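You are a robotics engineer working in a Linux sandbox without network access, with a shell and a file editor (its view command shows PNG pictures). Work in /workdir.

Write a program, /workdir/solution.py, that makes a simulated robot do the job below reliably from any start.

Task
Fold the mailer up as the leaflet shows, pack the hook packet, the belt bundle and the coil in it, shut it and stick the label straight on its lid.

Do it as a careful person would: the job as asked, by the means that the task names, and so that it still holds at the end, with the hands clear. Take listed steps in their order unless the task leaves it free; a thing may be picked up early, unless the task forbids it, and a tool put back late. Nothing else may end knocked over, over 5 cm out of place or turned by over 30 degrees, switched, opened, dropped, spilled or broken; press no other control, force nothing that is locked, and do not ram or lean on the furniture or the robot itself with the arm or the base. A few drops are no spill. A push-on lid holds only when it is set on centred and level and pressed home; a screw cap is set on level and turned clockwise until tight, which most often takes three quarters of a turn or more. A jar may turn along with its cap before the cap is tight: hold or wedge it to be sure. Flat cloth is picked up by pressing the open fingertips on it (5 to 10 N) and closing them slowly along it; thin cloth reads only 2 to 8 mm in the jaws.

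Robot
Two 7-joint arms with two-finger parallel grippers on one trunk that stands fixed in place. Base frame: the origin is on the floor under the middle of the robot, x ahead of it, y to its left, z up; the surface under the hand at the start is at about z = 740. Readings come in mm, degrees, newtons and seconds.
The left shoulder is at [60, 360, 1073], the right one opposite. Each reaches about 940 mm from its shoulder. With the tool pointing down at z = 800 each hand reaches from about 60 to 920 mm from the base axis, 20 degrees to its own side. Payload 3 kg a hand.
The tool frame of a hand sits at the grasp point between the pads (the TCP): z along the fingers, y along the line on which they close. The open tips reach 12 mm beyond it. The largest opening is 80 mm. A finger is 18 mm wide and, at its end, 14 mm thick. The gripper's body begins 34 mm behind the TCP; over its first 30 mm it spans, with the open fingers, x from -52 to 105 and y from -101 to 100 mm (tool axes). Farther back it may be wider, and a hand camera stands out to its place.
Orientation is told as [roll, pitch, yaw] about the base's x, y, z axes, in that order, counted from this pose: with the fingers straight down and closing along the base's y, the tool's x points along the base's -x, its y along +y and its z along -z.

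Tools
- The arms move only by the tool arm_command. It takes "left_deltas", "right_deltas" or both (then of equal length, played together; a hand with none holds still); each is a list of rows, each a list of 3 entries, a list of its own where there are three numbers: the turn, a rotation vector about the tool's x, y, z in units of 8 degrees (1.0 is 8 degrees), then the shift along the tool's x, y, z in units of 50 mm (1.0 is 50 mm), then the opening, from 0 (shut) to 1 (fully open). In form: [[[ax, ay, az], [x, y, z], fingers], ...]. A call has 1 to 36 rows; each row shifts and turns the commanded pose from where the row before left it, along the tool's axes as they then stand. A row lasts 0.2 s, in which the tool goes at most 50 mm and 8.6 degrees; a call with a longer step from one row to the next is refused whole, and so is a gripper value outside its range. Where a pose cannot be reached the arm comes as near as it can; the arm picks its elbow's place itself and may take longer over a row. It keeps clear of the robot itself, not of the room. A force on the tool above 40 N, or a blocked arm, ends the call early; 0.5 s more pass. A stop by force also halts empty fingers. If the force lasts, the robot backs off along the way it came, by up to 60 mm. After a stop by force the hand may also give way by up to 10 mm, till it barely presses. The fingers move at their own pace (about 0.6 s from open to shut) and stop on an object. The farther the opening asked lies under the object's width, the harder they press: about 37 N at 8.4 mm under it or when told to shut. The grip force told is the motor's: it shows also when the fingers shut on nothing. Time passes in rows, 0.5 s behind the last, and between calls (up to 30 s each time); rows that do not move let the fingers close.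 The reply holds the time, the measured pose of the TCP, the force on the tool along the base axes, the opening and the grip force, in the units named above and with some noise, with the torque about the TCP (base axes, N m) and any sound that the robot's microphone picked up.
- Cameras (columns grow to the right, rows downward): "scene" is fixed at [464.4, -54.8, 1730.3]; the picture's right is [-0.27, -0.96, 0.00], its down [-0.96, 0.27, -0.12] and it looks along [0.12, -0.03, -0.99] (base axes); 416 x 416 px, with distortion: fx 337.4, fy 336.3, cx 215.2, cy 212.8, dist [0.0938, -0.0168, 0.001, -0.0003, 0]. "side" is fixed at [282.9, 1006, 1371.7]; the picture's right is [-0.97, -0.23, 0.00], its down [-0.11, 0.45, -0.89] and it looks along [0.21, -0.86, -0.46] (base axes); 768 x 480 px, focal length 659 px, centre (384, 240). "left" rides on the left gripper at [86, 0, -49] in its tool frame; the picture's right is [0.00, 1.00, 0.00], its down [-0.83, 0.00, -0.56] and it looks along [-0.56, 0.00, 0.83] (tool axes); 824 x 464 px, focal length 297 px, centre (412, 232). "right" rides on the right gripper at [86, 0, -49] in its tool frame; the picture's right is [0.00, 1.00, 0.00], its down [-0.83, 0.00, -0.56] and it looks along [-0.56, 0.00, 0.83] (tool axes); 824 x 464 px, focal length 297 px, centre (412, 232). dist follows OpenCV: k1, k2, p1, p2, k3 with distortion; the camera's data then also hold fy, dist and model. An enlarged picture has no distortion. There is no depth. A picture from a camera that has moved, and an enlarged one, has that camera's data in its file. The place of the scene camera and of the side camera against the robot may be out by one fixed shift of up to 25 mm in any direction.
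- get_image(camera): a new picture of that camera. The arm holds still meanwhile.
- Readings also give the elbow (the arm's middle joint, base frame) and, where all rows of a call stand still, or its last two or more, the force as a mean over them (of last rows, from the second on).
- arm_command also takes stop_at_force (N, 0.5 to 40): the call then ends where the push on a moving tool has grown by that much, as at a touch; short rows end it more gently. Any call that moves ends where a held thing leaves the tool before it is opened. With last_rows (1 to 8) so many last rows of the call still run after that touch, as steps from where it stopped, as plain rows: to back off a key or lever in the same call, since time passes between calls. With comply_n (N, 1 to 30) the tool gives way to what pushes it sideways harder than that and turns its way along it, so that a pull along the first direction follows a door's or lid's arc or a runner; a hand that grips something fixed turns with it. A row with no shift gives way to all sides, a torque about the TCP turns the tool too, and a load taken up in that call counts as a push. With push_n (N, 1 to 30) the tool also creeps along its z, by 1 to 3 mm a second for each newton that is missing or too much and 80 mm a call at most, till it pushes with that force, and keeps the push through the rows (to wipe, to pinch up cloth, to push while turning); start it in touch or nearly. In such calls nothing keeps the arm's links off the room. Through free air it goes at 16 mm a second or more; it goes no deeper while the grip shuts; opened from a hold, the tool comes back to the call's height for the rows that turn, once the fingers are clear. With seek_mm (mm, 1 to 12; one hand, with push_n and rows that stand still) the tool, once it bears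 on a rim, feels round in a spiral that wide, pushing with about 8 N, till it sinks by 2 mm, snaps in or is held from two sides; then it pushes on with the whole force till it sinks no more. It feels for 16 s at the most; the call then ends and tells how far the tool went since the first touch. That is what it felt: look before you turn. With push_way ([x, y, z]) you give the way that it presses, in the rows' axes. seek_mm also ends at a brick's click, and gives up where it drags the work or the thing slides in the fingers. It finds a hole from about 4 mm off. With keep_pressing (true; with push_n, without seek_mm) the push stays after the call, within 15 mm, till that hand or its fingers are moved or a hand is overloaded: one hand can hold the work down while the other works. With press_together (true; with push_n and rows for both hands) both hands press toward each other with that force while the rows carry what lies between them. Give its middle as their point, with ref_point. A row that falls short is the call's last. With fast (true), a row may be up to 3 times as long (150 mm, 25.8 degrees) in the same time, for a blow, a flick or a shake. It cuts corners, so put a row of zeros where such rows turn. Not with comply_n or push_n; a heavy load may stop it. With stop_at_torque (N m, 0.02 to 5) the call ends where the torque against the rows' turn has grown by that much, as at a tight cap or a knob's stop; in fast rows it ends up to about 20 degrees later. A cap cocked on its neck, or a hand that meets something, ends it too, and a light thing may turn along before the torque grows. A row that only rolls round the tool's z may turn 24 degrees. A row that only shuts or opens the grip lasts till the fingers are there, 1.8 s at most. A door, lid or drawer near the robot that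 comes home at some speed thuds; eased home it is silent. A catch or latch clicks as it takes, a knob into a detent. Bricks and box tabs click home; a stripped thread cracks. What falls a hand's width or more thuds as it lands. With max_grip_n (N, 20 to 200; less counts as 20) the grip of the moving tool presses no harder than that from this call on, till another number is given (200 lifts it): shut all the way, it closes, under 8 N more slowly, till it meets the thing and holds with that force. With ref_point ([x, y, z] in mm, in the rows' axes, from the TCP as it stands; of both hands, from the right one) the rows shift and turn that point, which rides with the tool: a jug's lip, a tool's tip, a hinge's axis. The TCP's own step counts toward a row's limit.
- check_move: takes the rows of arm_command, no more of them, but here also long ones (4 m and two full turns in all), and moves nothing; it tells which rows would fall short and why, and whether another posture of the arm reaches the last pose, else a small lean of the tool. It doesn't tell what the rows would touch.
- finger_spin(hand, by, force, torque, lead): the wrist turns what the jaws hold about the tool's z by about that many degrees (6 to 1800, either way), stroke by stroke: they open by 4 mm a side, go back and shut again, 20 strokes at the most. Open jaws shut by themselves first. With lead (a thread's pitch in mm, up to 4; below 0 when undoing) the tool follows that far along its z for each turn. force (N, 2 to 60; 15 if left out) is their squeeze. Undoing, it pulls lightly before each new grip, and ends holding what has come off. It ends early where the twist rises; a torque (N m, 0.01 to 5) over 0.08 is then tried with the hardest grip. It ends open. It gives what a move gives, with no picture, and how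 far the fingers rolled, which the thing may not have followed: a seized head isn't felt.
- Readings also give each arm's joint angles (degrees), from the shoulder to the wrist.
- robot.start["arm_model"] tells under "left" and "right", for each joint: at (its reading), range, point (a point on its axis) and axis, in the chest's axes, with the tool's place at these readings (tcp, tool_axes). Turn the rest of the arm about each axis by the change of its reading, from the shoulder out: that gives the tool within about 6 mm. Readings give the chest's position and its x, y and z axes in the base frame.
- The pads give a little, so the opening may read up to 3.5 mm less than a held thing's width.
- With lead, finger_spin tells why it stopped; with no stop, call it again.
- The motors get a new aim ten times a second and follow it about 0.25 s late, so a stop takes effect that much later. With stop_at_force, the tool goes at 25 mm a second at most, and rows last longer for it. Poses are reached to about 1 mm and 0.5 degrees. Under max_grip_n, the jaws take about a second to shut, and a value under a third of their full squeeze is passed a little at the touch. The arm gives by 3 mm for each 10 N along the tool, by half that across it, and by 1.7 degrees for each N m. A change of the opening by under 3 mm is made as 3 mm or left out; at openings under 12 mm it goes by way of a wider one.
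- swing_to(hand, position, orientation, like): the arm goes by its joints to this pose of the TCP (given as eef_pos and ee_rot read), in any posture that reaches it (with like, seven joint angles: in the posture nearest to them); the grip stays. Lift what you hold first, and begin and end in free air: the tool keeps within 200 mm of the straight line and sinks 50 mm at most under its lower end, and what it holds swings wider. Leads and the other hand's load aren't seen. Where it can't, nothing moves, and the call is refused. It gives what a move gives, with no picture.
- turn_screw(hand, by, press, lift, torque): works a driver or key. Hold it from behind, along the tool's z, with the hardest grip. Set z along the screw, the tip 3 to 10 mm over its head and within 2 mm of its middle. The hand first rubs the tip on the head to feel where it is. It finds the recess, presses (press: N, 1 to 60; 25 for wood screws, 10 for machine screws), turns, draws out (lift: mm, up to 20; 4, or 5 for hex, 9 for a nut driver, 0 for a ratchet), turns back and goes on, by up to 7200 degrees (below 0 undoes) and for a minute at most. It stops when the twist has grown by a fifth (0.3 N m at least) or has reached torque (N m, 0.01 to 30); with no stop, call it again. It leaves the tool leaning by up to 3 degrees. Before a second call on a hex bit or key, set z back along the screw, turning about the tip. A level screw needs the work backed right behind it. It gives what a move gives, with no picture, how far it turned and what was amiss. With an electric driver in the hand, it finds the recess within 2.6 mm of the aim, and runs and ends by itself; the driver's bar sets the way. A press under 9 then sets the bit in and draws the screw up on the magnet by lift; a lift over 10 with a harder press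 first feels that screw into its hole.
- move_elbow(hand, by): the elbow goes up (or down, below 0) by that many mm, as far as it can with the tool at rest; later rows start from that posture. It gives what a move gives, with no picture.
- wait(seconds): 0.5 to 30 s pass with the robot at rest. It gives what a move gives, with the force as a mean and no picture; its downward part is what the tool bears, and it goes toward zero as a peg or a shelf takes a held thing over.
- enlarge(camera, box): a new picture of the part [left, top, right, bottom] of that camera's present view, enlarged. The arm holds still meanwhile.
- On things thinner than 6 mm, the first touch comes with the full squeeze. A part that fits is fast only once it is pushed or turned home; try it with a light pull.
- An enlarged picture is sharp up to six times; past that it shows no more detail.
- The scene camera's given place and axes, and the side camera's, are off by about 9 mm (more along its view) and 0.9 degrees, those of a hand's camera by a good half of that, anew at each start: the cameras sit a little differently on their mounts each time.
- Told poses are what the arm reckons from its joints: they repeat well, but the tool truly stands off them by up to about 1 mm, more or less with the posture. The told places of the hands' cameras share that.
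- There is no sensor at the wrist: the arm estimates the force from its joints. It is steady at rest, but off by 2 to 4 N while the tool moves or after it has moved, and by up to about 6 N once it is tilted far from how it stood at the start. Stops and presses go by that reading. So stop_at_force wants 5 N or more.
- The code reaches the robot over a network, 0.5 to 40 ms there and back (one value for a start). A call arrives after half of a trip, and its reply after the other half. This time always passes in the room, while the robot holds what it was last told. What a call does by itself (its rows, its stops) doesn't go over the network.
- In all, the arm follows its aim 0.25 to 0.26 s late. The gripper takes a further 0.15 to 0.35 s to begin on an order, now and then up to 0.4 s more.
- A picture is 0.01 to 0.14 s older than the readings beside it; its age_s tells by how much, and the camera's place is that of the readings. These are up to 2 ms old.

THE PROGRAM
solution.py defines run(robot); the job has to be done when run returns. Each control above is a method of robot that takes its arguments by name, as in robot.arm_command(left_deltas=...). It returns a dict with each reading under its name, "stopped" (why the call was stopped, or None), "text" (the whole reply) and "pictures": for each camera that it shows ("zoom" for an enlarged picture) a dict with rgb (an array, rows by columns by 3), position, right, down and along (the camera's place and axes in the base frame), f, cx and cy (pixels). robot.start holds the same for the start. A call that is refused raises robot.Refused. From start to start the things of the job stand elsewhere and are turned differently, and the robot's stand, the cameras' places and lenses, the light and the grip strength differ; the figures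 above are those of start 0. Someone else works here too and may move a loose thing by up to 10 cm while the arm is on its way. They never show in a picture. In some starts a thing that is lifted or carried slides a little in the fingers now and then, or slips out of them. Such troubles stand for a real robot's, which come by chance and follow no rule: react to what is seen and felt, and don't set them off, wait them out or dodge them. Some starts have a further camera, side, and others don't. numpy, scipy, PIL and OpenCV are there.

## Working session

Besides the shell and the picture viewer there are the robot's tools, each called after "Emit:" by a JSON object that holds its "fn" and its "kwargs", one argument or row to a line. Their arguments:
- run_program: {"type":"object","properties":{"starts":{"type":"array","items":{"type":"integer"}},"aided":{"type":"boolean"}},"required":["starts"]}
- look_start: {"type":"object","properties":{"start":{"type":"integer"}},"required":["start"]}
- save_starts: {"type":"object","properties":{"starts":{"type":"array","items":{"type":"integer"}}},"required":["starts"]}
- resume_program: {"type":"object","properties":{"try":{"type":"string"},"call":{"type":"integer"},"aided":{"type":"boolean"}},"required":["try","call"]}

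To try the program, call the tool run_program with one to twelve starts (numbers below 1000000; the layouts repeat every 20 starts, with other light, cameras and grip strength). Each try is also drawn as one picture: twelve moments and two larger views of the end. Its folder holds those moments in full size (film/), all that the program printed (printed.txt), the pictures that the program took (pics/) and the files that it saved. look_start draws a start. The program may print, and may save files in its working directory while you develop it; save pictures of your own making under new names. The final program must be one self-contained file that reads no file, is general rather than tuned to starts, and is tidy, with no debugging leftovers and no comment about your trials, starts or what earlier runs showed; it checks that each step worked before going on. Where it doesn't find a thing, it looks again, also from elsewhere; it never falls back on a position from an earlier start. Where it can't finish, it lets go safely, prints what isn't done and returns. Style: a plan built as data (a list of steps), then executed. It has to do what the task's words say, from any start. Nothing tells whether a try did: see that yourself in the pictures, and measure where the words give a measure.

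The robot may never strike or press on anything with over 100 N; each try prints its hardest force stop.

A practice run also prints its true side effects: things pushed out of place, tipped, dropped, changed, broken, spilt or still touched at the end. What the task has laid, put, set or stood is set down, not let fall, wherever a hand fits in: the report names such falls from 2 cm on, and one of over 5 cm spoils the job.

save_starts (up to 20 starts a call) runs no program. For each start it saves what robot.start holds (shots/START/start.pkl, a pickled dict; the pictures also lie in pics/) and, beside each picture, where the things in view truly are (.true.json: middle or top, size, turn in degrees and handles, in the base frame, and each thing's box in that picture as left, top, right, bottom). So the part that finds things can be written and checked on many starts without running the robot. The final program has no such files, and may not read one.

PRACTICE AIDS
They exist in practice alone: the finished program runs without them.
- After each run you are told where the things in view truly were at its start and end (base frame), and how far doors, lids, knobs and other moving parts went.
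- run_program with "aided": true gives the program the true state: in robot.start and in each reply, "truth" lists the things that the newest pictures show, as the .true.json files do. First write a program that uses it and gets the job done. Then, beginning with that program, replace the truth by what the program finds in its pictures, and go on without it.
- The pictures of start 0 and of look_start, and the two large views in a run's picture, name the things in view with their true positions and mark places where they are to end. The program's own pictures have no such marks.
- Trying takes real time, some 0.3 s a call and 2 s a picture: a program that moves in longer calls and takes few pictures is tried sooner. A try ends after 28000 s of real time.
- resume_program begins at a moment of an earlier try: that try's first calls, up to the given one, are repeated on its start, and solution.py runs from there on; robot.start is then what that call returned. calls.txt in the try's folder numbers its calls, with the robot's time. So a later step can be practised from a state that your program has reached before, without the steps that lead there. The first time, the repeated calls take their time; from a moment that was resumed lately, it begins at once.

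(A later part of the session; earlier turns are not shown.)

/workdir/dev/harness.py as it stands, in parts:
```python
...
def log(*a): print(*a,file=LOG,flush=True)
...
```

Emit:
{"fn": "run_program", "kwargs": {
  "starts": [0,2,8,11,15],
  "aided": true
}}

```text
start 0: the program ran to its end; ended at 487 s after 202 calls; force stops 0; side effects: none; picture: runs/075_start0/film.png
truly, at the start (base frame, mm): mailer middle [458.0, -29.0, 741.0], turned -102.0 degrees; hook packet middle [670.0, 162.0, 748.0], turned -180.0 degrees; mailer inside top [462.0, -30.0, 743.0], turned -102.0 degrees; belt bundle middle [433.0, 276.0, 748.0], turned 98.0 degrees; coil middle [629.0, 254.0, 748.0], turned -105.0 degrees; label middle [618.0, -351.0, 815.0], turned -90.0 degrees; mailer left inner wall middle [501.0, 179.0, 741.0], turned to 0.0 degrees (shut 90.0, open 0.0); mailer right back ear middle [518.0, -168.0, 741.0], turned to 0.0 degrees (shut 90.0, open 0.0); mailer right wall top middle [422.0, -202.0, 741.0], turned to 0.0 degrees (shut 90.0, open 0.0); mailer right outer wall middle [430.0, -164.0, 741.0], turned to -0.0 degrees (shut 90.0, open 0.0); mailer left wall top middle [494.0, 143.0, 741.0], turned to 0.0 degrees (shut 90.0, open 0.0); mailer right inner wall middle [414.0, -238.0, 741.0], turned to 0.0 degrees (shut 90.0, open 0.0); mailer right lid wing middle [605.0, -180.0, 741.0], turned to 0.0 degrees (shut 90.0, open 0.0); mailer left outer wall middle [486.0, 106.0, 741.0], turned to -0.0 degrees (shut 90.0, open 0.0); mailer right front ear middle [347.0, -133.0, 741.0], turned to -0.0 degrees (shut 90.0, open 0.0); mailer left front ear middle [398.0, 110.0, 741.0], turned to -0.0 degrees (shut 90.0, open 0.0)
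truly, at the end (base frame, mm): mailer middle [434.0, 43.0, 787.0], turned -99.0 degrees; hook packet middle [691.0, 441.0, 748.0], turned -180.0 degrees; mailer inside top [438.0, 42.0, 785.0], turned -99.0 degrees; belt bundle middle [471.0, 350.0, 748.0], turned 99.0 degrees; coil middle [632.0, 350.0, 748.0], turned -105.0 degrees; label middle [618.0, -351.0, 815.0], turned -90.0 degrees; mailer left front ear middle [463.0, 146.0, 843.0], turned to 74.1 degrees (shut 90.0, open 0.0); mailer right wall top middle [459.0, -110.0, 817.0], turned to 37.5 degrees (shut 90.0, open 0.0); mailer right inner wall middle [479.0, -82.0, 826.0], turned to 66.1 degrees (shut 90.0, open 0.0); mailer right front ear middle [430.0, -59.0, 841.0], turned to 88.2 degrees (shut 90.0, open 0.0); mailer left inner wall middle [471.0, 253.0, 790.0], turned to 1.1 degrees (shut 90.0, open 0.0); mailer left wall top middle [463.0, 216.0, 789.0], turned to 1.1 degrees (shut 90.0, open 0.0); mailer right outer wall middle [437.0, -84.0, 801.0], turned to 51.1 degrees (shut 90.0, open 0.0); mailer left outer wall middle [457.0, 179.0, 788.0], turned to 0.4 degrees (shut 90.0, open 0.0); mailer front wall middle [429.0, 43.0, 858.0], turned to 74.3 degrees (shut 90.0, open 0.0); mailer right back ear middle [469.0, -67.0, 774.0], turned to 83.1 degrees (shut 90.0, open 0.0)
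truly, parts that move: mailer left inner wall turns from 90 (shut) to 0 (open) degrees: 0 at the start, 0 to 1.2 on the way, 1.1 at the end; mailer right back ear turns from 90 (shut) to 0 (open) degrees: 0 at the start, -27.8 to 145.6 on the way, 83.1 at the end; mailer right wall top turns from 90 (shut) to 0 (open) degrees: 0 at the start, -0.6 to 72.7 on the way, 37.5 at the end; mailer right outer wall turns from 90 (shut) to 0 (open) degrees: -0 at the start, -4.8 to 90.3 on the way, 51.1 at the end; mailer left wall top turns from 90 (shut) to 0 (open) degrees: 0 at the start, 0 to 1.3 on the way, 1.1 at the end; mailer right inner wall turns from 90 (shut) to 0 (open) degrees: 0 at the start, 0 to 115.1 on the way, 66.1 at the end; mailer right lid wing turns from 90 (shut) to 0 (open) degrees: 0 at the start, 0 to 8.4 on the way, 1.4 at the end; mailer left outer wall turns from 90 (shut) to 0 (open) degrees: -0 at the start, -0 to 8.9 on the way, 0.4 at the end
Trouble at 'roll and lock the right wall': there is no card in the fingers
Trouble at 'roll and lock the right wall': there is no card in the fingers
GAVE UP at roll and lock the right wall : the check does not hold

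start 2: the program ran to its end; ended at 281 s after 128 calls; force stops 4, the hardest at 40 N; side effects: none; picture: runs/075_start2/film.png
truly, at the start (base frame, mm): mailer middle [483.0, 18.0, 741.0], turned -113.0 degrees; hook packet middle [561.0, 451.0, 748.0], turned 102.0 degrees; mailer inside top [487.0, 16.0, 743.0], turned -113.0 degrees; belt bundle middle [370.0, 338.0, 748.0], turned -117.0 degrees; coil middle [482.0, 321.0, 748.0], turned 93.0 degrees; label middle [527.0, -330.0, 815.0], turned -123.0 degrees; mailer right outer wall middle [429.0, -109.0, 741.0], turned to -0.0 degrees (shut 90.0, open 0.0); mailer right back ear middle [514.0, -130.0, 741.0], turned to 0.0 degrees (shut 90.0, open 0.0); mailer left front ear middle [452.0, 166.0, 741.0], turned to -0.0 degrees (shut 90.0, open 0.0); mailer right wall top middle [414.0, -144.0, 741.0], turned to 0.0 degrees (shut 90.0, open 0.0); mailer back wall middle [565.0, -17.0, 741.0], turned to -0.0 degrees (shut 90.0, open 0.0); mailer right front ear middle [354.0, -62.0, 741.0], turned to -0.0 degrees (shut 90.0, open 0.0); mailer left inner wall middle [567.0, 214.0, 741.0], turned to 0.0 degrees (shut 90.0, open 0.0); mailer right inner wall middle [399.0, -178.0, 741.0], turned to 0.0 degrees (shut 90.0, open 0.0); mailer left wall top middle [552.0, 180.0, 741.0], turned to 0.0 degrees (shut 90.0, open 0.0); mailer right lid wing middle [598.0, -159.0, 741.0], turned to 0.0 degrees (shut 90.0, open 0.0)
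truly, at the end (base frame, mm): mailer middle [333.0, 170.0, 741.0], turned -89.0 degrees; hook packet middle [621.0, 492.0, 748.0], turned 102.0 degrees; mailer inside top [337.0, 170.0, 743.0], turned -89.0 degrees; belt bundle middle [370.0, 491.0, 748.0], turned -116.0 degrees; coil middle [481.0, 491.0, 748.0], turned 93.0 degrees; label middle [527.0, -330.0, 815.0], turned -123.0 degrees; mailer left inner wall middle [331.0, 383.0, 743.0], turned to 0.9 degrees (shut 90.0, open 0.0); mailer right inner wall middle [335.0, -43.0, 742.0], turned to -0.0 degrees (shut 90.0, open 0.0); mailer right wall top middle [334.0, -6.0, 742.0], turned to -0.0 degrees (shut 90.0, open 0.0); mailer left wall top middle [331.0, 346.0, 742.0], turned to 0.8 degrees (shut 90.0, open 0.0); mailer right outer wall middle [334.0, 32.0, 742.0], turned to 0.1 degrees (shut 90.0, open 0.0); mailer left outer wall middle [332.0, 308.0, 741.0], turned to -0.0 degrees (shut 90.0, open 0.0); mailer left back ear middle [419.0, 295.0, 742.0], turned to 0.0 degrees (shut 90.0, open 0.0); mailer right back ear middle [421.0, 47.0, 742.0], turned to 0.5 degrees (shut 90.0, open 0.0); mailer right front ear middle [248.0, 45.0, 751.0], turned to 0.3 degrees (shut 90.0, open 0.0); mailer left front ear middle [246.0, 293.0, 751.0], turned to 0.2 degrees (shut 90.0, open 0.0)
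truly, parts that move: mailer right outer wall turns from 90 (shut) to 0 (open) degrees: -0 at the start, -0.1 to 0.4 on the way, 0.1 at the end; mailer right back ear turns from 90 (shut) to 0 (open) degrees: 0 at the start, 0 to 0.5 on the way, 0.5 at the end; mailer left front ear turns from 90 (shut) to 0 (open) degrees: -0 at the start, -0.2 to 0.2 on the way, 0.2 at the end; mailer right wall top turns from 90 (shut) to 0 (open) degrees: 0 at the start, -0.3 to 0.2 on the way, -0 at the end; mailer back wall turns from 90 (shut) to 0 (open) degrees: -0 at the start, -0.1 to 5.3 on the way, -0.1 at the end; mailer right front ear turns from 90 (shut) to 0 (open) degrees: -0 at the start, -0.6 to 0.3 on the way, 0.3 at the end; mailer left inner wall turns from 90 (shut) to 0 (open) degrees: 0 at the start, 0 to 1.1 on the way, 0.9 at the end; mailer right inner wall turns from 90 (shut) to 0 (open) degrees: 0 at the start, -0.1 to 0.2 on the way, -0 at the end
Trouble at 'fold the front wall up': stopped in row 22 (right hand): the force on the tool passed its limit at 40 N (the readings are from after the stop); the commanded pose is now the measured one
Trouble at 'fold the front wall up': stopped in row 11 (right hand): the force on the tool passed its limit at 40 N (the readings are from after the stop); the commanded pose is now the measured one
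Trouble at 'fold the front wall up': stopped in row 22 (right hand): the force on the tool passed its limit at 40 N (the readings are from after the stop); the commanded pose is now the measured one
GAVE UP at fold the front wall up : the check does not hold

start 8: the program ran to its end; ended at 419 s after 164 calls; force stops 0; side effects: none; picture: runs/075_start8/film.png
truly, at the start (base frame, mm): mailer middle [526.0, -182.0, 741.0], turned 89.0 degrees; hook packet middle [310.0, 327.0, 748.0], turned -56.0 degrees; mailer inside top [522.0, -182.0, 743.0], turned 89.0 degrees; belt bundle middle [483.0, 300.0, 748.0], turned 152.0 degrees; coil middle [404.0, 148.0, 748.0], turned 119.0 degrees; label middle [393.0, -500.0, 815.0], turned -114.0 degrees; mailer left front ear middle [610.0, -308.0, 741.0], turned to -0.0 degrees (shut 90.0, open 0.0); mailer left wall top middle [522.0, -358.0, 741.0], turned to 0.0 degrees (shut 90.0, open 0.0); mailer left outer wall middle [523.0, -320.0, 741.0], turned to -0.0 degrees (shut 90.0, open 0.0); mailer left inner wall middle [521.0, -395.0, 741.0], turned to 0.0 degrees (shut 90.0, open 0.0); mailer front wall middle [614.0, -184.0, 741.0], turned to 0.0 degrees (shut 90.0, open 0.0); mailer left back ear middle [436.0, -304.0, 741.0], turned to 0.0 degrees (shut 90.0, open 0.0); label feeder middle [427.0, -516.0, 777.0], turned -114.0 degrees; mailer right inner wall middle [531.0, 31.0, 741.0], turned to 0.0 degrees (shut 90.0, open 0.0); mailer right wall top middle [530.0, -7.0, 741.0], turned to 0.0 degrees (shut 90.0, open 0.0); mailer back wall middle [437.0, -180.0, 741.0], turned to -0.0 degrees (shut 90.0, open 0.0)
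truly, at the end (base frame, mm): mailer middle [482.0, 1.0, 741.0], turned -89.0 degrees; hook packet middle [310.0, 327.0, 748.0], turned -56.0 degrees; mailer inside top [486.0, 1.0, 743.0], turned -89.0 degrees; belt bundle middle [499.0, 332.0, 748.0], turned 152.0 degrees; coil middle [400.0, 381.0, 748.0], turned 119.0 degrees; label middle [393.0, -500.0, 815.0], turned -114.0 degrees; mailer left lid wing middle [584.0, 120.0, 849.0], turned to 3.5 degrees (shut 90.0, open 0.0); mailer left back ear middle [520.0, 106.0, 779.0], turned to 79.1 degrees (shut 90.0, open 0.0); mailer left wall top middle [479.0, 177.0, 742.0], turned to 0.1 degrees (shut 90.0, open 0.0); mailer left inner wall middle [479.0, 214.0, 742.0], turned to -0.0 degrees (shut 90.0, open 0.0); mailer left front ear middle [441.0, 99.0, 780.0], turned to 94.5 degrees (shut 90.0, open 0.0); mailer left outer wall middle [480.0, 139.0, 742.0], turned to 0.0 degrees (shut 90.0, open 0.0); mailer right lid wing middle [588.0, -115.0, 848.0], turned to 1.2 degrees (shut 90.0, open 0.0); mailer lid middle [587.0, 3.0, 848.0], turned to -27.2 degrees (shut 90.0, open 0.0); mailer back wall middle [545.0, 2.0, 775.0], turned to 76.3 degrees (shut 90.0, open 0.0); mailer front wall middle [419.0, 0.0, 775.0], turned to 75.0 degrees (shut 90.0, open 0.0)
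truly, parts that move: mailer left front ear turns from 90 (shut) to 0 (open) degrees: -0 at the start, -0 to 161.1 on the way, 94.5 at the end; mailer left wall top turns from 90 (shut) to 0 (open) degrees: 0 at the start, 0 to 0.2 on the way, 0.1 at the end; mailer left outer wall turns from 90 (shut) to 0 (open) degrees: -0 at the start, -0.2 to 0.8 on the way, 0 at the end; mailer left inner wall turns from 90 (shut) to 0 (open) degrees: 0 at the start, 0 to 0 on the way, -0 at the end; mailer front wall turns from 90 (shut) to 0 (open) degrees: 0 at the start, 0 to 127.4 on the way, 75 at the end; mailer left back ear turns from 90 (shut) to 0 (open) degrees: 0 at the start, -19.8 to 138.6 on the way, 79.1 at the end; mailer right inner wall turns from 90 (shut) to 0 (open) degrees: 0 at the start, 0 to 4.1 on the way, 0.4 at the end; mailer right wall top turns from 90 (shut) to 0 (open) degrees: 0 at the start, -0.6 to 5.2 on the way, -0.5 at the end
Trouble at 'fold the left ears in': stopped in row 16 (left hand): the arm was blocked (arm near the other arm); the commanded pose is now the measured one
Trouble at 'fold the left ears in': a hand did not get where it was sent
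GAVE UP at fold the left ears in : a hand did not get where it was sent

start 11: the program ran to its end; ended at 303 s after 130 calls; force stops 0; side effects: none; picture: runs/075_start11/film.png
truly, at the start (base frame, mm): mailer middle [454.0, 48.0, 741.0], turned -94.0 degrees; hook packet middle [637.0, 293.0, 748.0], turned -105.0 degrees; mailer inside top [458.0, 48.0, 743.0], turned -94.0 degrees; belt bundle middle [368.0, 273.0, 748.0], turned -110.0 degrees; coil middle [513.0, 370.0, 748.0], turned -172.0 degrees; label middle [586.0, -205.0, 815.0], turned -79.0 degrees; mailer right back ear middle [533.0, -81.0, 741.0], turned to 0.0 degrees (shut 90.0, open 0.0); mailer left inner wall middle [469.0, 261.0, 741.0], turned to 0.0 degrees (shut 90.0, open 0.0); mailer back wall middle [543.0, 42.0, 741.0], turned to -0.0 degrees (shut 90.0, open 0.0); mailer right lid wing middle [621.0, -81.0, 741.0], turned to 0.0 degrees (shut 90.0, open 0.0); label feeder middle [623.0, -198.0, 777.0], turned -79.0 degrees; mailer left wall top middle [467.0, 224.0, 741.0], turned to 0.0 degrees (shut 90.0, open 0.0); mailer right outer wall middle [445.0, -90.0, 741.0], turned to -0.0 degrees (shut 90.0, open 0.0); mailer lid middle [629.0, 36.0, 741.0], turned to -0.0 degrees (shut 90.0, open 0.0); mailer right wall top middle [442.0, -127.0, 741.0], turned to 0.0 degrees (shut 90.0, open 0.0); mailer left outer wall middle [464.0, 186.0, 741.0], turned to -0.0 degrees (shut 90.0, open 0.0)
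truly, at the end (base frame, mm): mailer middle [481.0, 191.0, 741.0], turned -89.0 degrees; hook packet middle [641.0, 512.0, 748.0], turned -105.0 degrees; mailer inside top [485.0, 191.0, 743.0], turned -89.0 degrees; belt bundle middle [369.0, 511.0, 748.0], turned -110.0 degrees; coil middle [510.0, 511.0, 748.0], turned -172.0 degrees; label middle [586.0, -205.0, 815.0], turned -79.0 degrees; mailer left lid wing middle [589.0, 310.0, 846.0], turned to 4.3 degrees (shut 90.0, open 0.0); mailer left back ear middle [520.0, 293.0, 780.0], turned to 86.5 degrees (shut 90.0, open 0.0); mailer left front ear middle [441.0, 288.0, 780.0], turned to 95.9 degrees (shut 90.0, open 0.0); mailer left wall top middle [480.0, 367.0, 742.0], turned to 0.1 degrees (shut 90.0, open 0.0); mailer left inner wall middle [479.0, 404.0, 742.0], turned to 0.1 degrees (shut 90.0, open 0.0); mailer left outer wall middle [480.0, 329.0, 742.0], turned to 0.0 degrees (shut 90.0, open 0.0); mailer lid middle [592.0, 192.0, 845.0], turned to -29.9 degrees (shut 90.0, open 0.0); mailer right lid wing middle [592.0, 75.0, 845.0], turned to 1.1 degrees (shut 90.0, open 0.0); mailer back wall middle [545.0, 192.0, 775.0], turned to 74.2 degrees (shut 90.0, open 0.0); mailer front wall middle [419.0, 191.0, 775.0], turned to 74.9 degrees (shut 90.0, open 0.0)
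truly, parts that move: mailer right back ear turns from 90 (shut) to 0 (open) degrees: 0 at the start, -26.5 to 1.3 on the way, -11.4 at the end; mailer left inner wall turns from 90 (shut) to 0 (open) degrees: 0 at the start, 0 to 0.1 on the way, 0.1 at the end; mailer back wall turns from 90 (shut) to 0 (open) degrees: -0 at the start, -1.3 to 82.2 on the way, 74.2 at the end; mailer right lid wing turns from 90 (shut) to 0 (open) degrees: 0 at the start, 0 to 1.2 on the way, 1.1 at the end; mailer left wall top turns from 90 (shut) to 0 (open) degrees: 0 at the start, 0 to 0.2 on the way, 0.1 at the end; mailer right outer wall turns from 90 (shut) to 0 (open) degrees: -0 at the start, -1.8 to 2.4 on the way, 0.1 at the end; mailer lid turns from 90 (shut) to 0 (open) degrees: -0 at the start, -30 to 13.7 on the way, -29.9 at the end; mailer right wall top turns from 90 (shut) to 0 (open) degrees: 0 at the start, -0.6 to 5.2 on the way, -0.4 at the end
GAVE UP at fold the left ears in : a hand did not get where it was sent

start 15: the program ran to its end; ended at 317 s after 129 calls; force stops 0; side effects: none; picture: runs/075_start15/film.png
truly, at the start (base frame, mm): mailer middle [463.0, 67.0, 741.0], turned -157.0 degrees; hook packet middle [408.0, 275.0, 748.0], turned 156.0 degrees; mailer inside top [465.0, 64.0, 743.0], turned -157.0 degrees; belt bundle middle [312.0, 233.0, 748.0], turned -6.0 degrees; coil middle [306.0, 413.0, 748.0], turned 140.0 degrees; label middle [587.0, -323.0, 815.0], turned -126.0 degrees; mailer back wall middle [497.0, -14.0, 741.0], turned to -0.0 degrees (shut 90.0, open 0.0); mailer lid middle [531.0, -94.0, 741.0], turned to -0.0 degrees (shut 90.0, open 0.0); mailer right back ear middle [382.0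, -61.0, 741.0], turned to 0.0 degrees (shut 90.0, open 0.0); mailer right lid wing middle [422.0, -139.0, 741.0], turned to 0.0 degrees (shut 90.0, open 0.0); mailer tuck flap middle [563.0, -171.0, 741.0], turned to -0.0 degrees (shut 90.0, open 0.0); mailer left lid wing middle [639.0, -49.0, 741.0], turned to 0.0 degrees (shut 90.0, open 0.0); mailer left back ear middle [611.0, 35.0, 741.0], turned to 0.0 degrees (shut 90.0, open 0.0); mailer right outer wall middle [336.0, 14.0, 741.0], turned to -0.0 degrees (shut 90.0, open 0.0); mailer right wall top middle [301.0, 0.0, 741.0], turned to 0.0 degrees (shut 90.0, open 0.0); mailer left outer wall middle [590.0, 121.0, 741.0], turned to -0.0 degrees (shut 90.0, open 0.0)
truly, at the end (base frame, mm): mailer middle [483.0, 60.0, 741.0], turned -89.0 degrees; hook packet middle [410.0, 380.0, 748.0], turned 156.0 degrees; mailer inside top [487.0, 60.0, 743.0], turned -89.0 degrees; belt bundle middle [520.0, 380.0, 748.0], turned -6.0 degrees; coil middle [306.0, 413.0, 748.0], turned 140.0 degrees; label middle [587.0, -323.0, 815.0], turned -126.0 degrees; mailer left lid wing middle [589.0, 179.0, 846.0], turned to 3.9 degrees (shut 90.0, open 0.0); mailer left back ear middle [521.0, 161.0, 780.0], turned to 87.1 degrees (shut 90.0, open 0.0); mailer left wall top middle [480.0, 235.0, 742.0], turned to 0.0 degrees (shut 90.0, open 0.0); mailer left front ear middle [441.0, 157.0, 780.0], turned to 94.5 degrees (shut 90.0, open 0.0); mailer left inner wall middle [479.0, 273.0, 742.0], turned to -0.0 degrees (shut 90.0, open 0.0); mailer left outer wall middle [481.0, 198.0, 742.0], turned to 0.0 degrees (shut 90.0, open 0.0); mailer lid middle [593.0, 62.0, 845.0], turned to -31.0 degrees (shut 90.0, open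 0.0); mailer right lid wing middle [594.0, -56.0, 845.0], turned to 1.2 degrees (shut 90.0, open 0.0); mailer back wall middle [546.0, 61.0, 775.0], turned to 75.2 degrees (shut 90.0, open 0.0); mailer front wall middle [420.0, 58.0, 774.0], turned to 73.7 degrees (shut 90.0, open 0.0)
truly, parts that move: mailer back wall turns from 90 (shut) to 0 (open) degrees: -0 at the start, -0.3 to 82.9 on the way, 75.2 at the end; mailer lid turns from 90 (shut) to 0 (open) degrees: -0 at the start, -31.4 to 13.9 on the way, -31 at the end; mailer right back ear turns from 90 (shut) to 0 (open) degrees: 0 at the start, -27.8 to 0.8 on the way, -12.5 at the end; mailer right lid wing turns from 90 (shut) to 0 (open) degrees: 0 at the start, 0 to 1.3 on the way, 1.2 at the end; mailer tuck flap turns from 90 (shut) to 0 (open) degrees: -0 at the start, -0 to 2.6 on the way, 1 at the end; mailer left lid wing turns from 90 (shut) to 0 (open) degrees: 0 at the start, -1.1 to 24.8 on the way, 3.9 at the end; mailer left back ear turns from 90 (shut) to 0 (open) degrees: 0 at the start, -27.8 to 150.1 on the way, 87.1 at the end; mailer right outer wall turns from 90 (shut) to 0 (open) degrees: -0 at the start, -4.3 to 2.4 on the way, 0.1 at the end
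Trouble at 'fold the left ears in': a hand did not get where it was sent
GAVE UP at fold the left ears in : a hand did not get where it was sent
```

```bash
cd /workdir; L(){ sed -n "/^== $2 /,\$p" runs/$1/log.txt | sed 's/the force on the tool passed its limit at 40 N.*/40N/;s/out of reach, approached as far as the arm can//' | cut -c1-${3:-200}; }; L 075_start0 5
```

```text
== 5 fold the left ears in
 98 227.8 take:290/hold_front R[-3,0,1] w49.7 >475,32,741 y-88 t0 ba=83
 99 230.7 take:291/hold_front R[-2,2,0] w2.8 >474,33,742 y-88 t0 ba=80
100 232.6 hold_front:1232/fold_ears R[-2,2,0] w2.8 >480,32,742 y-90 t0 fr=90 ba=78
101 234.0 bear_down:285/hold_front R[-4,0,16] w2.8 m5 >480,32,741 y-90 t0 
102 239.1 push_ear:1281/fold_ears L[0,0,0] w0.0 R[-4,1,15] w2.8 m5 >480,32,742 y-90 t0 
103 242.8 push_ear:1282/fold_ears L[0,1,1] w0.0 R[-4,0,17] w2.8 m5 >480,31,741 y-90 t0 Lfe=159
104 249.4 wait:315/push_ear R[-4,0,16] w2.8 >480,32,741 y-89 t0 
105 252.1 push_ear:1284/fold_ears L[0,0,0] w0.0 R[-1,0,12] w2.8 m5 >481,31,741 y-90 t0 Lfe=92
106 257.2 hook_back_ear:1258/fold_ears L[0,1,2] w69.7 R[-2,1,14] w2.8 m5 >481,32,741 y-90 t0 
107 260.6 hook_back_ear:1259/fold_ears L[1,1,1] w29.9 R[-4,0,13] w2.8 m5 >480,31,742 y-90 t0 Lbe=75
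108 263.1 hook_back_ear:1261/fold_ears L[0,1,2] w29.9 R[-4,0,14] w2.8 m5 >480,31,741 y-90 t0 ba=83 Lbe=38
109 267.9 push_ear:1281/fold_ears L[0,1,-1] w0.0 R[-3,1,12] w2.8 m4 >480,32,742 y-90 t0 
110 271.9 push_ear:1282/fold_ears L[-1,1,1] w0.0 R[-3,1,11] w2.8 m4 >481,31,741 y-90 t0 ba=77 li=-30 Lbe=150
111 278.4 wait:315/push_ear R[-2,1,10] w2.8 >481,31,741 y-90 t0 ba=75 Lbe=147
112 281.1 push_ear:1284/fold_ears L[-2,1,-2] w0.0 R[0,1,10] w2.8 m4 >481,32,741 y-90 t0 Lbe=86
113 283.3 leave:300/fold_ears R[-1,2,1] w29.9 m4 >481,31,742 y-89 t0 fr=77
114 284.6 leave:301/fold_ears R[1,1,0] w29.9 >482,31,741 y-89 t0 fr=73
115 288.2 views:837/look L[0,0,0] w79.8 R[0,2,-1] w79.8 >482,31,741 y-89 t0 
116 289.4 straighten:310/views L[0,1,1] w79.8 >482,31,741 y-89 t0 
LOOK True [0.9] 2.2s at [481.3, 30.5, -89.0] off [-0.7, -0.5, 0.0] tilt 0 | fr 71/73 ba 75/? li -31/-30 Lfe 91/92 Lbe 84/86 | true fr=73 ba=75 li=-30 Lw=3 Lfe=92 Lbe=86 Rbe=-13
   J [[38, -14, -29, 137, 9, 53, -85], [4, -10, 12, 135, 20, 53, -86]]
-- saved s5 at call 118, real 676 s
== 6 fold the right ears in
119 295.5 take:290/hold_front L[0,0,-1] w49.9 >482,31,741 y-89 t0 
120 298.6 take:291/hold_front L[0,0,-1] w2.8 >482,31,742 y-89 t0 
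121 300.6 hold_front:1232/fold_ears L[0,0,1] w2.8 >481,30,742 y-90 t0 fr=89
122 301.9 bear_down:285/hold_front L[-3,1,13] w2.8 m5 >481,30,742 y-90 t0 
123 309.6 nudge_back:1249/fold_ears L[-2,0,13] w2.8 m5 R[-1,2,0] w69.7 >481,30,742 y-90 t0 
124 310.4 nudge_back:1249/fold_ears L[-1,0,12] w2.8 m5 R[-3,3,-1] w69.7 >481,30,741 y-90 t0 
125 312.3 nudge_back:1250/fold_ears L[-1,-1,11] w2.8 m5 R[-1,1,1] w69.9 >481,30,742 y-90 t0 Rw=8
126 315.3 nudge_back:1251/fold_ears L[-1,0,12] w2.8 m5 R[-2,3,0] w69.7 >481,30,742 y-90 t0 ba=83 li=-26 Rw=1
127 320.0 push_ear:1281/fold_ears L[-2,0,13] w2.8 m5 R[0,1,1] w0.0 >481,30,742 y-90 t0 
128 320.9 push_ear:1281/fold_ears L[-1,0,12] w2.8 m5 R[0,1,1] w0.0 >481,30,742 y-90 t0 
129 321.9 push_ear:1281/fold_ears L[-1,0,12] w2.8 m5 R[0,0,0] w0.0 >481,30,742 y-90 t0 
130 325.6 push_ear:1282/fold_ears L[-1,1,12] w2.8 m5 R[0,2,-1] w0.0 >482,31,742 y-89 t0 Rfe=162
131 332.1 wait:315/push_ear L[-1,1,12] w2.8 >482,31,741 y-90 t0 
132 334.9 push_ear:1284/fold_ears L[0,1,11] w2.8 m5 R[0,1,-1] w0.0 >482,31,741 y-90 t0 Rfe=95
133 340.0 hook_back_ear:1258/fold_ears L[-2,1,13] w2.8 m4 R[-2,1,-1] w69.9 >482,31,742 y-90 t0 
134 343.4 hook_back_ear:1259/fold_ears L[-1,1,12] w2.8 m4 R[-2,0,0] w30.4 >481,30,742 y-90 t0 Rbe=74
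135 345.9 hook_back_ear:1261/fold_ears L[0,1,11] w2.8 m4 R[-1,3,0] w30.4 >481,31,741 y-90 t0 Rbe=37
136 350.7 push_ear:1281/fold_ears L[-1,0,11] w2.8 m4 R[-2,2,1] w0.0 >481,31,741 y-90 t0 
137 351.6 push_ear:1281/fold_ears L[-1,1,12] w2.8 m4 R[-2,2,1] w0.0 >482,31,742 y-90 t0 
138 352.5 push_ear:1281/fold_ears L[0,1,11] w2.8 m4 R[-1,2,0] w0.0 >482,31,742 y-90 t0 
139 357.1 push_ear:1282/fold_ears L[-1,1,12] w2.8 m4 R[-2,0,0] w0.0 >482,31,741 y-89 t0 ba=80 Rbe=146
140 363.7 wait:315/push_ear L[-1,1,12] w2.8 >482,31,741 y-89 t0 ba=76 Rbe=143
141 366.4 push_ear:1284/fold_ears L[-1,2,12] w2.8 m4 R[-2,2,-1] w0.0 >482,31,742 y-90 t0 Rbe=83
142 368.7 leave:300/fold_ears L[0,1,0] w29.9 m4 >483,31,742 y-90 t0 fr=77
143 370.0 leave:301/fold_ears L[1,0,-1] w29.9 >483,32,741 y-90 t0 fr=73
144 373.5 views:837/look L[-1,0,0] w80.0 R[0,2,-1] w80.0 >483,32,741 y-90 t0 
145 375.1 straighten:310/views L[1,1,0] w80.0 >483,32,741 y-90 t0 
LOOK True [0.91] 2.3s at [483.0, 31.2, -90.0] off [-0.0, -0.8, 0.0] tilt 0 | fr 71/73 ba 77/? li -28/-27 Rfe 93/95 Rbe 81/83 | true fr=73 ba=76 li=-27 Lw=3 Lfe=92 Lbe=86 Rfe=95 Rbe=83
   J [[38, -14, -29, 137, 9, 53, -85], [21, -10, -5, 136, 16, 52, -83]]
-- saved s6 at call 147, real 912 s
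== 7 roll and lock the right wall
148 381.1 take:290/hold_front L[0,0,0] w49.9 >483,32,741 y-90 t0 
149 382.1 take:290/hold_front L[0,0,0] w49.9 >483,32,741 y-90 t0 
150 383.0 take:290/hold_front L[-1,0,0] w49.9 >483,32,741 y-90 t0 
151 386.1 take:291/hold_front L[-1,0,0] w2.8 >484,32,742 y-90 t0 
152 388.1 hold_front:1232/fold_side L[1,1,1] w2.8 >481,30,742 y-90 t0 fr=90
153 389.4 bear_down:285/hold_front L[0,1,18] w2.8 m6 >481,30,742 y-90 t0 
154 397.1 nudge_back:1249/fold_side L[-1,2,19] w2.8 m5 R[-2,2,-1] w69.9 >481,30,742 y-90 t0 
155 397.9 nudge_back:1249/fold_side L[-1,1,19] w2.8 m5 R[-1,0,0] w69.9 >481,30,742 y-90 t0 
156 400.0 nudge_back:1250/fold_side L[0,2,16] w2.8 m5 R[-2,1,-1] w70.2 >481,30,742 y-90 t1 Rw=8
157 402.9 nudge_back:1251/fold_side L[1,2,14] w2.8 m5 R[0,2,-1] w69.9 >481,30,742 y-90 t0 ba=83 Rw=1
158 406.4 fold_side:1310 L[0,2,17] w2.8 m5 R[1,1,-1] w69.9 >481,30,742 y-90 t0 
159 408.2 fold_side:1311 L[0,0,0] w2.8 >481,33,770 y-90 t12 fr=85 ba=81 Lo=9
160 409.5 fold_side:1312 R[-2,2,0] w69.9 >481,33,769 y-90 t12 
161 410.6 fold_side:1313 R[0,-1,-1] w69.7 >481,35,768 y-90 t12 
162 412.8 fold_side:1314 L[-1,4,0] w2.8 R[0,-1,1] w69.7 >481,31,742 y-90 t0 fr=90 Lo=1 Ro=21 Rt=15 Ri=14
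163 414.1 bear_down:285/fold_side L[-2,4,15] w2.8 m5 >481,31,742 y-90 t0 
164 419.9 fold_side:1317 L[-2,4,15] w2.8 m5 R[2,0,2] w69.9 >481,31,741 y-90 t0 Rbe=91 Ro=90 Rt=59 Ri=61
165 421.5 fold_side:1320 L[-2,3,14] w2.8 m5 R[0,2,0] w55.2 >481,31,741 y-90 t0 Rbe=89 Ro=88 Rt=72
166 423.0 fold_side:1320 L[-1,3,14] w2.8 m5 R[0,2,2] w42.1 >481,31,741 y-90 t0 Ri=74
167 424.6 fold_side:1320 L[-1,2,15] w2.8 m5 R[0,4,2] w24.4 >481,30,741 y-90 t0 Rfe=91 Ri=94
168 426.4 fold_side:1321 L[-1,1,0] w19.8 >482,27,741 y-91 t0 fr=80 Rfe=89 Rt=68
169 429.1 fold_side:1323 R[0,3,0] w9.2 >481,30,743 y-90 t1 Ro=90 Rt=66 Ri=114
170 431.1 fold_side:1323 R[-5,-1,18] w9.2 m8 >482,31,741 y-90 t0 
171 433.0 fold_side:1323 R[-9,-5,34] w9.2 m14 >482,31,741 y-90 t0 
172 435.9 fold_side:1323 R[0,1,3] w20.2 m15 >482,31,741 y-90 t0 Ri=108
173 437.5 fold_side:1324 L[1,0,0] w19.8 R[0,2,-2] w20.5 >464,16,805 y-89 t27 Lfe=87 Rt=59 Ri=104
174 441.0 views:837/look L[0,0,0] w80.0 R[0,2,0] w79.8 >428,44,787 y-98 t59 fr=74 Lfe=74 Rfe=87 Ro=52 Rt=38 Ri=66
175 442.0 views:837/look L[0,0,0] w80.0 >428,44,787 y-98 t59 
176 442.9 views:837/look L[0,0,0] w80.0 >428,44,787 y-98 t59 
177 444.4 straighten:310/views L[0,0,0] w80.0 >428,44,787 y-98 t59 
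LOOK False [0.09, 0.09] 5.9s at [480.0, 30.0, -90.0] off [52.0, -14.0, 8.0] tilt 59 | fr 73/74 ba 84/? li -27/? Ro 90/52 Rt 90/38 Ri 90/66 | true fr=74 ba=81 li=-26 Lw=3 Lfe=74 Lbe=85 Rfe=87 Rbe=89 Ro
   J [[38, -14, -28, 137, 9, 53, -85], [14, -10, 2, 135, 18, 52, -85]]
  pose from truth
180 454.3 take:290/hold_front L[-1,2,6] w49.9 >430,42,787 y-98 t58 fr=92 ba=78 Rbe=83
181 455.2 take:290/hold_front L[0,2,5] w49.9 >430,42,787 y-98 t58 
182 456.1 take:290/hold_front L[-1,1,9] w49.9 >430,42,787 y-98 t58 
183 459.1 take:291/hold_front L[0,1,9] w0.0 >430,42,787 y-98 t58 
!! Trouble at 'roll and lock the right wall': there is no card in the fingers
184 461.2 let_go:877 L[1,0,0] w20.0 >430,41,787 y-98 t58 
185 464.0 let_go:879 L[1,1,2] w20.0 m5 >432,44,787 y-99 t58 fr=74
186 465.8 views:837/look L[0,1,1] w80.0 m9 R[0,2,-1] w79.8 >432,44,787 y-99 t58 
187 466.7 views:837/look L[0,1,1] w80.0 m9 >432,44,787 y-99 t58 
188 467.6 views:837/look L[0,1,1] w80.0 >432,44,787 y-99 t58 
LOOK False [0.14, 0.07] 1.7s at [428.0, 44.0, -98.0] off [-4.0, 0.0, 1.0] tilt 58 |  | true fr=74 ba=77 li=-26 Lw=3 Lfe=74 Lbe=85 Rfe=88 Rbe=83 Ro=51 Rt=38 Ri=66
   J [[19, -22, -10, 146, 13, 54, -88], [15, -19, 4, 144, 19, 51, -82]]
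  pose from truth
191 472.8 take:290/hold_front L[-1,1,6] w49.9 >434,43,787 y-99 t58 fr=92
192 473.7 take:290/hold_front L[0,1,5] w49.9 >433,43,787 y-99 t58 
193 474.6 take:290/hold_front L[-2,1,10] w49.9 >433,43,787 y-99 t58 
194 475.6 take:290/hold_front L[-3,4,14] w49.9 >434,43,787 y-99 t58 
195 478.5 take:291/hold_front L[-2,2,13] w0.0 >434,43,787 y-99 t58 
!! Trouble at 'roll and lock the right wall': there is no card in the fingers
196 481.0 let_go:877 L[0,1,3] w20.0 >434,43,787 y-99 t58 
197 483.4 let_go:879 L[0,1,-1] w20.0 m7 >434,43,787 y-99 t58 fr=74
198 485.1 views:837/look L[0,0,0] w80.0 m11 R[-2,3,-1] w79.8 >434,43,787 y-99 t58 
199 486.1 views:837/look L[0,0,0] w80.0 m11 >434,43,787 y-99 t58 
200 487.0 views:837/look L[0,0,0] w80.0 >434,43,787 y-99 t58 
LOOK False [0.15, 0.06] 1.9s at [432.0, 44.0, -99.0] off [-2.0, 1.0, 0.0] tilt 58 |  | true fr=74 ba=78 li=-26 Lw=3 Lfe=74 Lbe=85 Rfe=88 Rbe=83 Ro=51 Rt=38 Ri=66
   J [[10, -21, -1, 145, 17, 55, -91], [15, -18, 4, 143, 19, 52, -83]]
  pose from truth
!! GAVE UP at roll and lock the right wall : the check does not hold
```

```bash
cd /workdir; cat > dev/L <<'E'
#!/bin/bash
# dev/L run fromstep [nlines] [width]
sed -n "/^== $2 /,\$p" /workdir/runs/$1/log.txt | sed 's/the force on the tool passed its limit at 40 N.*/40N/;s/out of reach, approached as far as the arm can//;s/ (1 is at the shoulder)//;s/; the commanded pose is now the measured one//' | grep -v "^--" | head -${3:-400} | cut -c1-${4:-190}
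E
chmod +x dev/L; dev/L 075_start2 3 24; echo; dev/L 075_start8 5 | head -22; echo; dev/L 075_start15 5 | tail -18
```

```text
== 3 fold the front wall up
 50 118.1 lift_front:1142/fold_front L[-1,0,1] w0.0 R[-1,0,0] w80.1 >333,170,742 y-89 t0 
 51 120.7 lift_front:1143/fold_front L[5,2,0] w0.0 R[-4,0,2] w80.1 >329,167,742 y-89 t0 
 52 122.6 lift_front:1145/fold_front R[-3,-1,-1] w80.1 >329,167,767 y-89 t11 ba=4 li=4 fl=3
 53 126.0 lift_front:1147/fold_front L[-1,1,2] w0.0 R[-1,0,0] w80.1 >419,168,770 y-89 t11 
 54 127.7 lift_front:1148/fold_front R[-1,1,-1] w80.1 >423,162,768 y-88 t10 
 55 132.7 lift_front:1149/fold_front R[0,0,1] w2.7 >406,158,746 y-89 t5 fr=34 li=0 stopped in row 22 (right hand): 40N
!! Trouble at 'fold the front wall up': stopped in row 22 (right hand): 40N
 56 134.2 let_go:877 L[0,0,-1] w20.1 >407,158,746 y-89 t5 
 57 136.8 let_go:879 L[-1,0,2] w20.1 >407,158,746 y-89 t5 
 58 138.7 let_go:877 R[-1,0,0] w22.6 >410,157,755 y-90 t5 fr=16
 59 141.3 let_go:879 R[0,0,-2] w22.4 >357,154,742 y-89 t0 fr=14 ba=0 fl=1 heard: thud
 60 144.9 views:837/look L[1,0,0] w80.1 R[-1,0,1] w79.7 >357,154,742 y-89 t0 
 61 145.8 views:837/look R[-1,1,1] w79.7 >357,154,742 y-89 t0 
 62 146.8 views:837/look R[-1,0,0] w79.7 >357,154,742 y-89 t0 
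 63 149.1 straighten:310/views R[-1,0,0] w79.7 >357,154,742 y-89 t0 
LOOK True [0.08, 0.8] 4.7s at [355.4, 152.9, -88.8] off [-1.6, -1.1, 0.2] tilt 0 |  | true fr=14
   J [[-12, -22, 1, 145, 16, 60, -109], [22, -9, 12, 135, 18, 47, -67]]
 66 158.8 slide_blank:990/fold_front L[0,0,0] w0.0 R[1,1,1] w0.0 >357,154,742 y-89 t0 
 69 162.3 slide_blank:994/fold_front L[1,0,0] w0.0 R[1,1,-1] w0.0 >357,154,742 y-89 t0 
 70 164.7 slide_blank:998/fold_front L[-1,2,1] w0.0 R[0,1,1] w0.0 >331,169,742 y-89 t0 
 71 166.4 slide_blank:1000/fold_front L[0,0,0] w0.0 R[0,2,0] w0.0 >331,169,742 y-89 t0 
 72 167.4 slide_blank:1000/fold_front R[0,2,0] w0.0 >331,169,742 y-89 t0 
 73 168.3 slide_blank:1000/fold_front R[1,1,0] w0.0 >331,169,742 y-89 t0 

== 5 fold the left ears in
109 280.9 take:290/hold_front R[-2,-1,1] w49.8 >472,1,741 y-88 t0 ba=80
110 283.7 take:291/hold_front R[-1,0,-1] w2.7 >472,1,742 y-89 t0 
111 285.6 hold_front:1232/fold_ears R[-2,0,0] w2.7 >480,2,742 y-90 t0 fr=90 ba=76
112 287.0 bear_down:285/hold_front R[-4,-2,14] w2.7 m6 >480,2,741 y-90 t0 
113 294.7 nudge_back:1249/fold_ears L[0,0,4] w69.7 R[-4,-1,14] w2.7 m6 >481,2,741 y-90 t0 
114 295.5 nudge_back:1249/fold_ears L[0,0,3] w69.7 R[-4,-1,13] w2.7 m6 >481,2,741 y-90 t0 
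115 296.4 nudge_back:1249/fold_ears L[0,0,3] w69.7 R[-4,-2,13] w2.7 m6 >481,2,741 y-90 t0 
116 297.4 nudge_back:1249/fold_ears L[0,0,3] w69.7 R[-3,-1,13] w2.7 m6 >481,2,741 y-90 t0 
117 299.3 nudge_back:1250/fold_ears L[0,-1,4] w69.7 R[-3,-1,12] w2.7 m6 >481,2,742 y-90 t0 Lw=10
118 302.3 nudge_back:1251/fold_ears L[0,0,3] w69.7 R[-4,-1,12] w2.7 m6 >481,2,741 y-90 t0 ba=80 Lw=7
119 307.0 push_ear:1281/fold_ears L[0,-2,3] w0.0 R[-3,0,11] w2.7 m6 >481,2,741 y-90 t0 
120 310.8 push_ear:1282/fold_ears L[-1,-1,2] w0.0 R[-4,-2,12] w2.7 m5 >481,1,742 y-90 t0 Lfe=161
121 317.3 wait:315/push_ear R[-5,-2,12] w2.7 >481,1,741 y-90 t0 
122 320.1 push_ear:1284/fold_ears L[0,-2,2] w0.0 R[-4,-2,12] w2.7 m6 >481,1,741 y-90 t0 Lfe=95
123 325.2 hook_back_ear:1258/fold_ears L[0,0,3] w69.9 R[-4,-1,12] w2.7 m6 >481,1,741 y-90 t0 
124 328.6 hook_back_ear:1259/fold_ears L[0,1,3] w30.2 R[-3,-2,11] w2.7 m5 >481,1,742 y-90 t0 Lbe=78
125 331.1 hook_back_ear:1261/fold_ears L[0,-1,4] w30.2 R[-3,-2,10] w2.7 m5 >481,1,741 y-90 t0 Lbe=39
126 335.2 push_ear:1281/fold_ears L[1,-2,2] w0.0 m69 >482,0,742 y-90 t0  stopped in row 16 (left hand): the arm was blocked (arm near the other arm)
!! Trouble at 'fold the left ears in': stopped in row 16 (left hand): the arm was blocked (arm near the other arm)
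127 336.9 let_go:877 L[2,-3,1] w19.9 >481,1,742 y-90 t0 ba=78
128 339.1 let_go:879 L[1,-1,2] w19.9 >481,1,742 y-90 t0 

114 292.0 push_ear:1282/fold_ears L[-1,1,1] w0.0 R[-2,0,14] w2.9 m5 >480,60,741 y-90 t0 ba=76 li=-31 Lbe=150
115 298.6 wait:315/push_ear R[-2,0,14] w2.9 >480,60,741 y-90 t0 
116 301.4 push_ear:1284/fold_ears L[0,0,0] w0.0 m11 R[-1,0,13] w2.9 m5 >480,60,741 y-90 t0 Lbe=87 left hand : row 11 (row 11: joint 5, 6 at its end; short by 12.0 mm and 0.0 degre
117 302.3 push_ear:1284/fold_ears L[0,0,0] w0.0 m11 R[-1,0,12] w2.9 m5 >480,60,741 y-90 t0 
118 303.1 push_ear:1284/fold_ears L[-1,0,0] w0.0 m8 R[-1,0,13] w2.9 m5 >480,60,741 y-90 t0  left hand : row 1 (row 1: joint 5, 6 at its end; short by 8.0 mm and 1.0 degrees)
119 303.8 push_ear:1284/fold_ears L[-1,-1,0] w0.0 m6 R[-1,0,12] w2.9 m5 >480,60,741 y-90 t0  left hand : row 1 (row 1: joint 5, 6 at its end; short by 6.0 mm and 1.0 degrees)
!! Trouble at 'fold the left ears in': a hand did not get where it was sent
120 305.6 let_go:877 L[-1,-1,0] w19.8 R[-1,0,14] w2.9 m5 >480,60,741 y-90 t0 
121 306.3 let_go:879 L[-1,0,0] w19.8 m127 R[-1,0,14] w2.9 m5 >480,60,741 y-90 t0  left hand : row 1 (row 1: joint 5, 6 at its end; short by 9.0 mm and 0.0 degrees)
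122 308.4 let_go:877 R[0,0,0] w23.0 >482,61,742 y-90 t0 fr=80
123 310.7 let_go:879 R[1,0,0] w22.7 m5 >483,60,741 y-89 t0 fr=74
124 312.4 views:837/look L[0,-1,-1] w79.7 m178 R[0,0,0] w79.7 m146 >483,60,741 y-89 t0  left hand : row 3 (row 3: joint 5, 6 at its end; short by 7.0 mm and 7.0 degrees)
125 313.4 views:837/look L[0,-1,-1] w79.7 m178 R[0,1,0] w79.7 m145 >483,60,741 y-89 t0 
126 314.3 views:837/look L[0,-1,0] w79.7 m173 R[-1,1,0] w79.7 m130 >483,60,741 y-89 t0  left hand : row 2 (row 2: joint 5, 6 at its end; short by 14.0 mm and 6.0 degrees
127 315.3 views:837/look L[0,-1,-1] w79.7 m167 R[0,2,0] w79.7 m115 >483,60,741 y-89 t0  left hand : row 2 (row 2: joint 5, 6 at its end; short by 15.0 mm and 6.0 degrees
!! GAVE UP at fold the left ears in : a hand did not get where it was sent
128 316.6 let_go:877 L[0,-1,-1] w79.7 >483,60,741 y-89 t0 
129 317.4 let_go:879 L[0,0,0] w79.7 m109 >483,60,741 y-89 t0  left hand : row 1 (row 1: joint 5, 6 at its end; short by 9.0 mm and 0.0 degrees)
```

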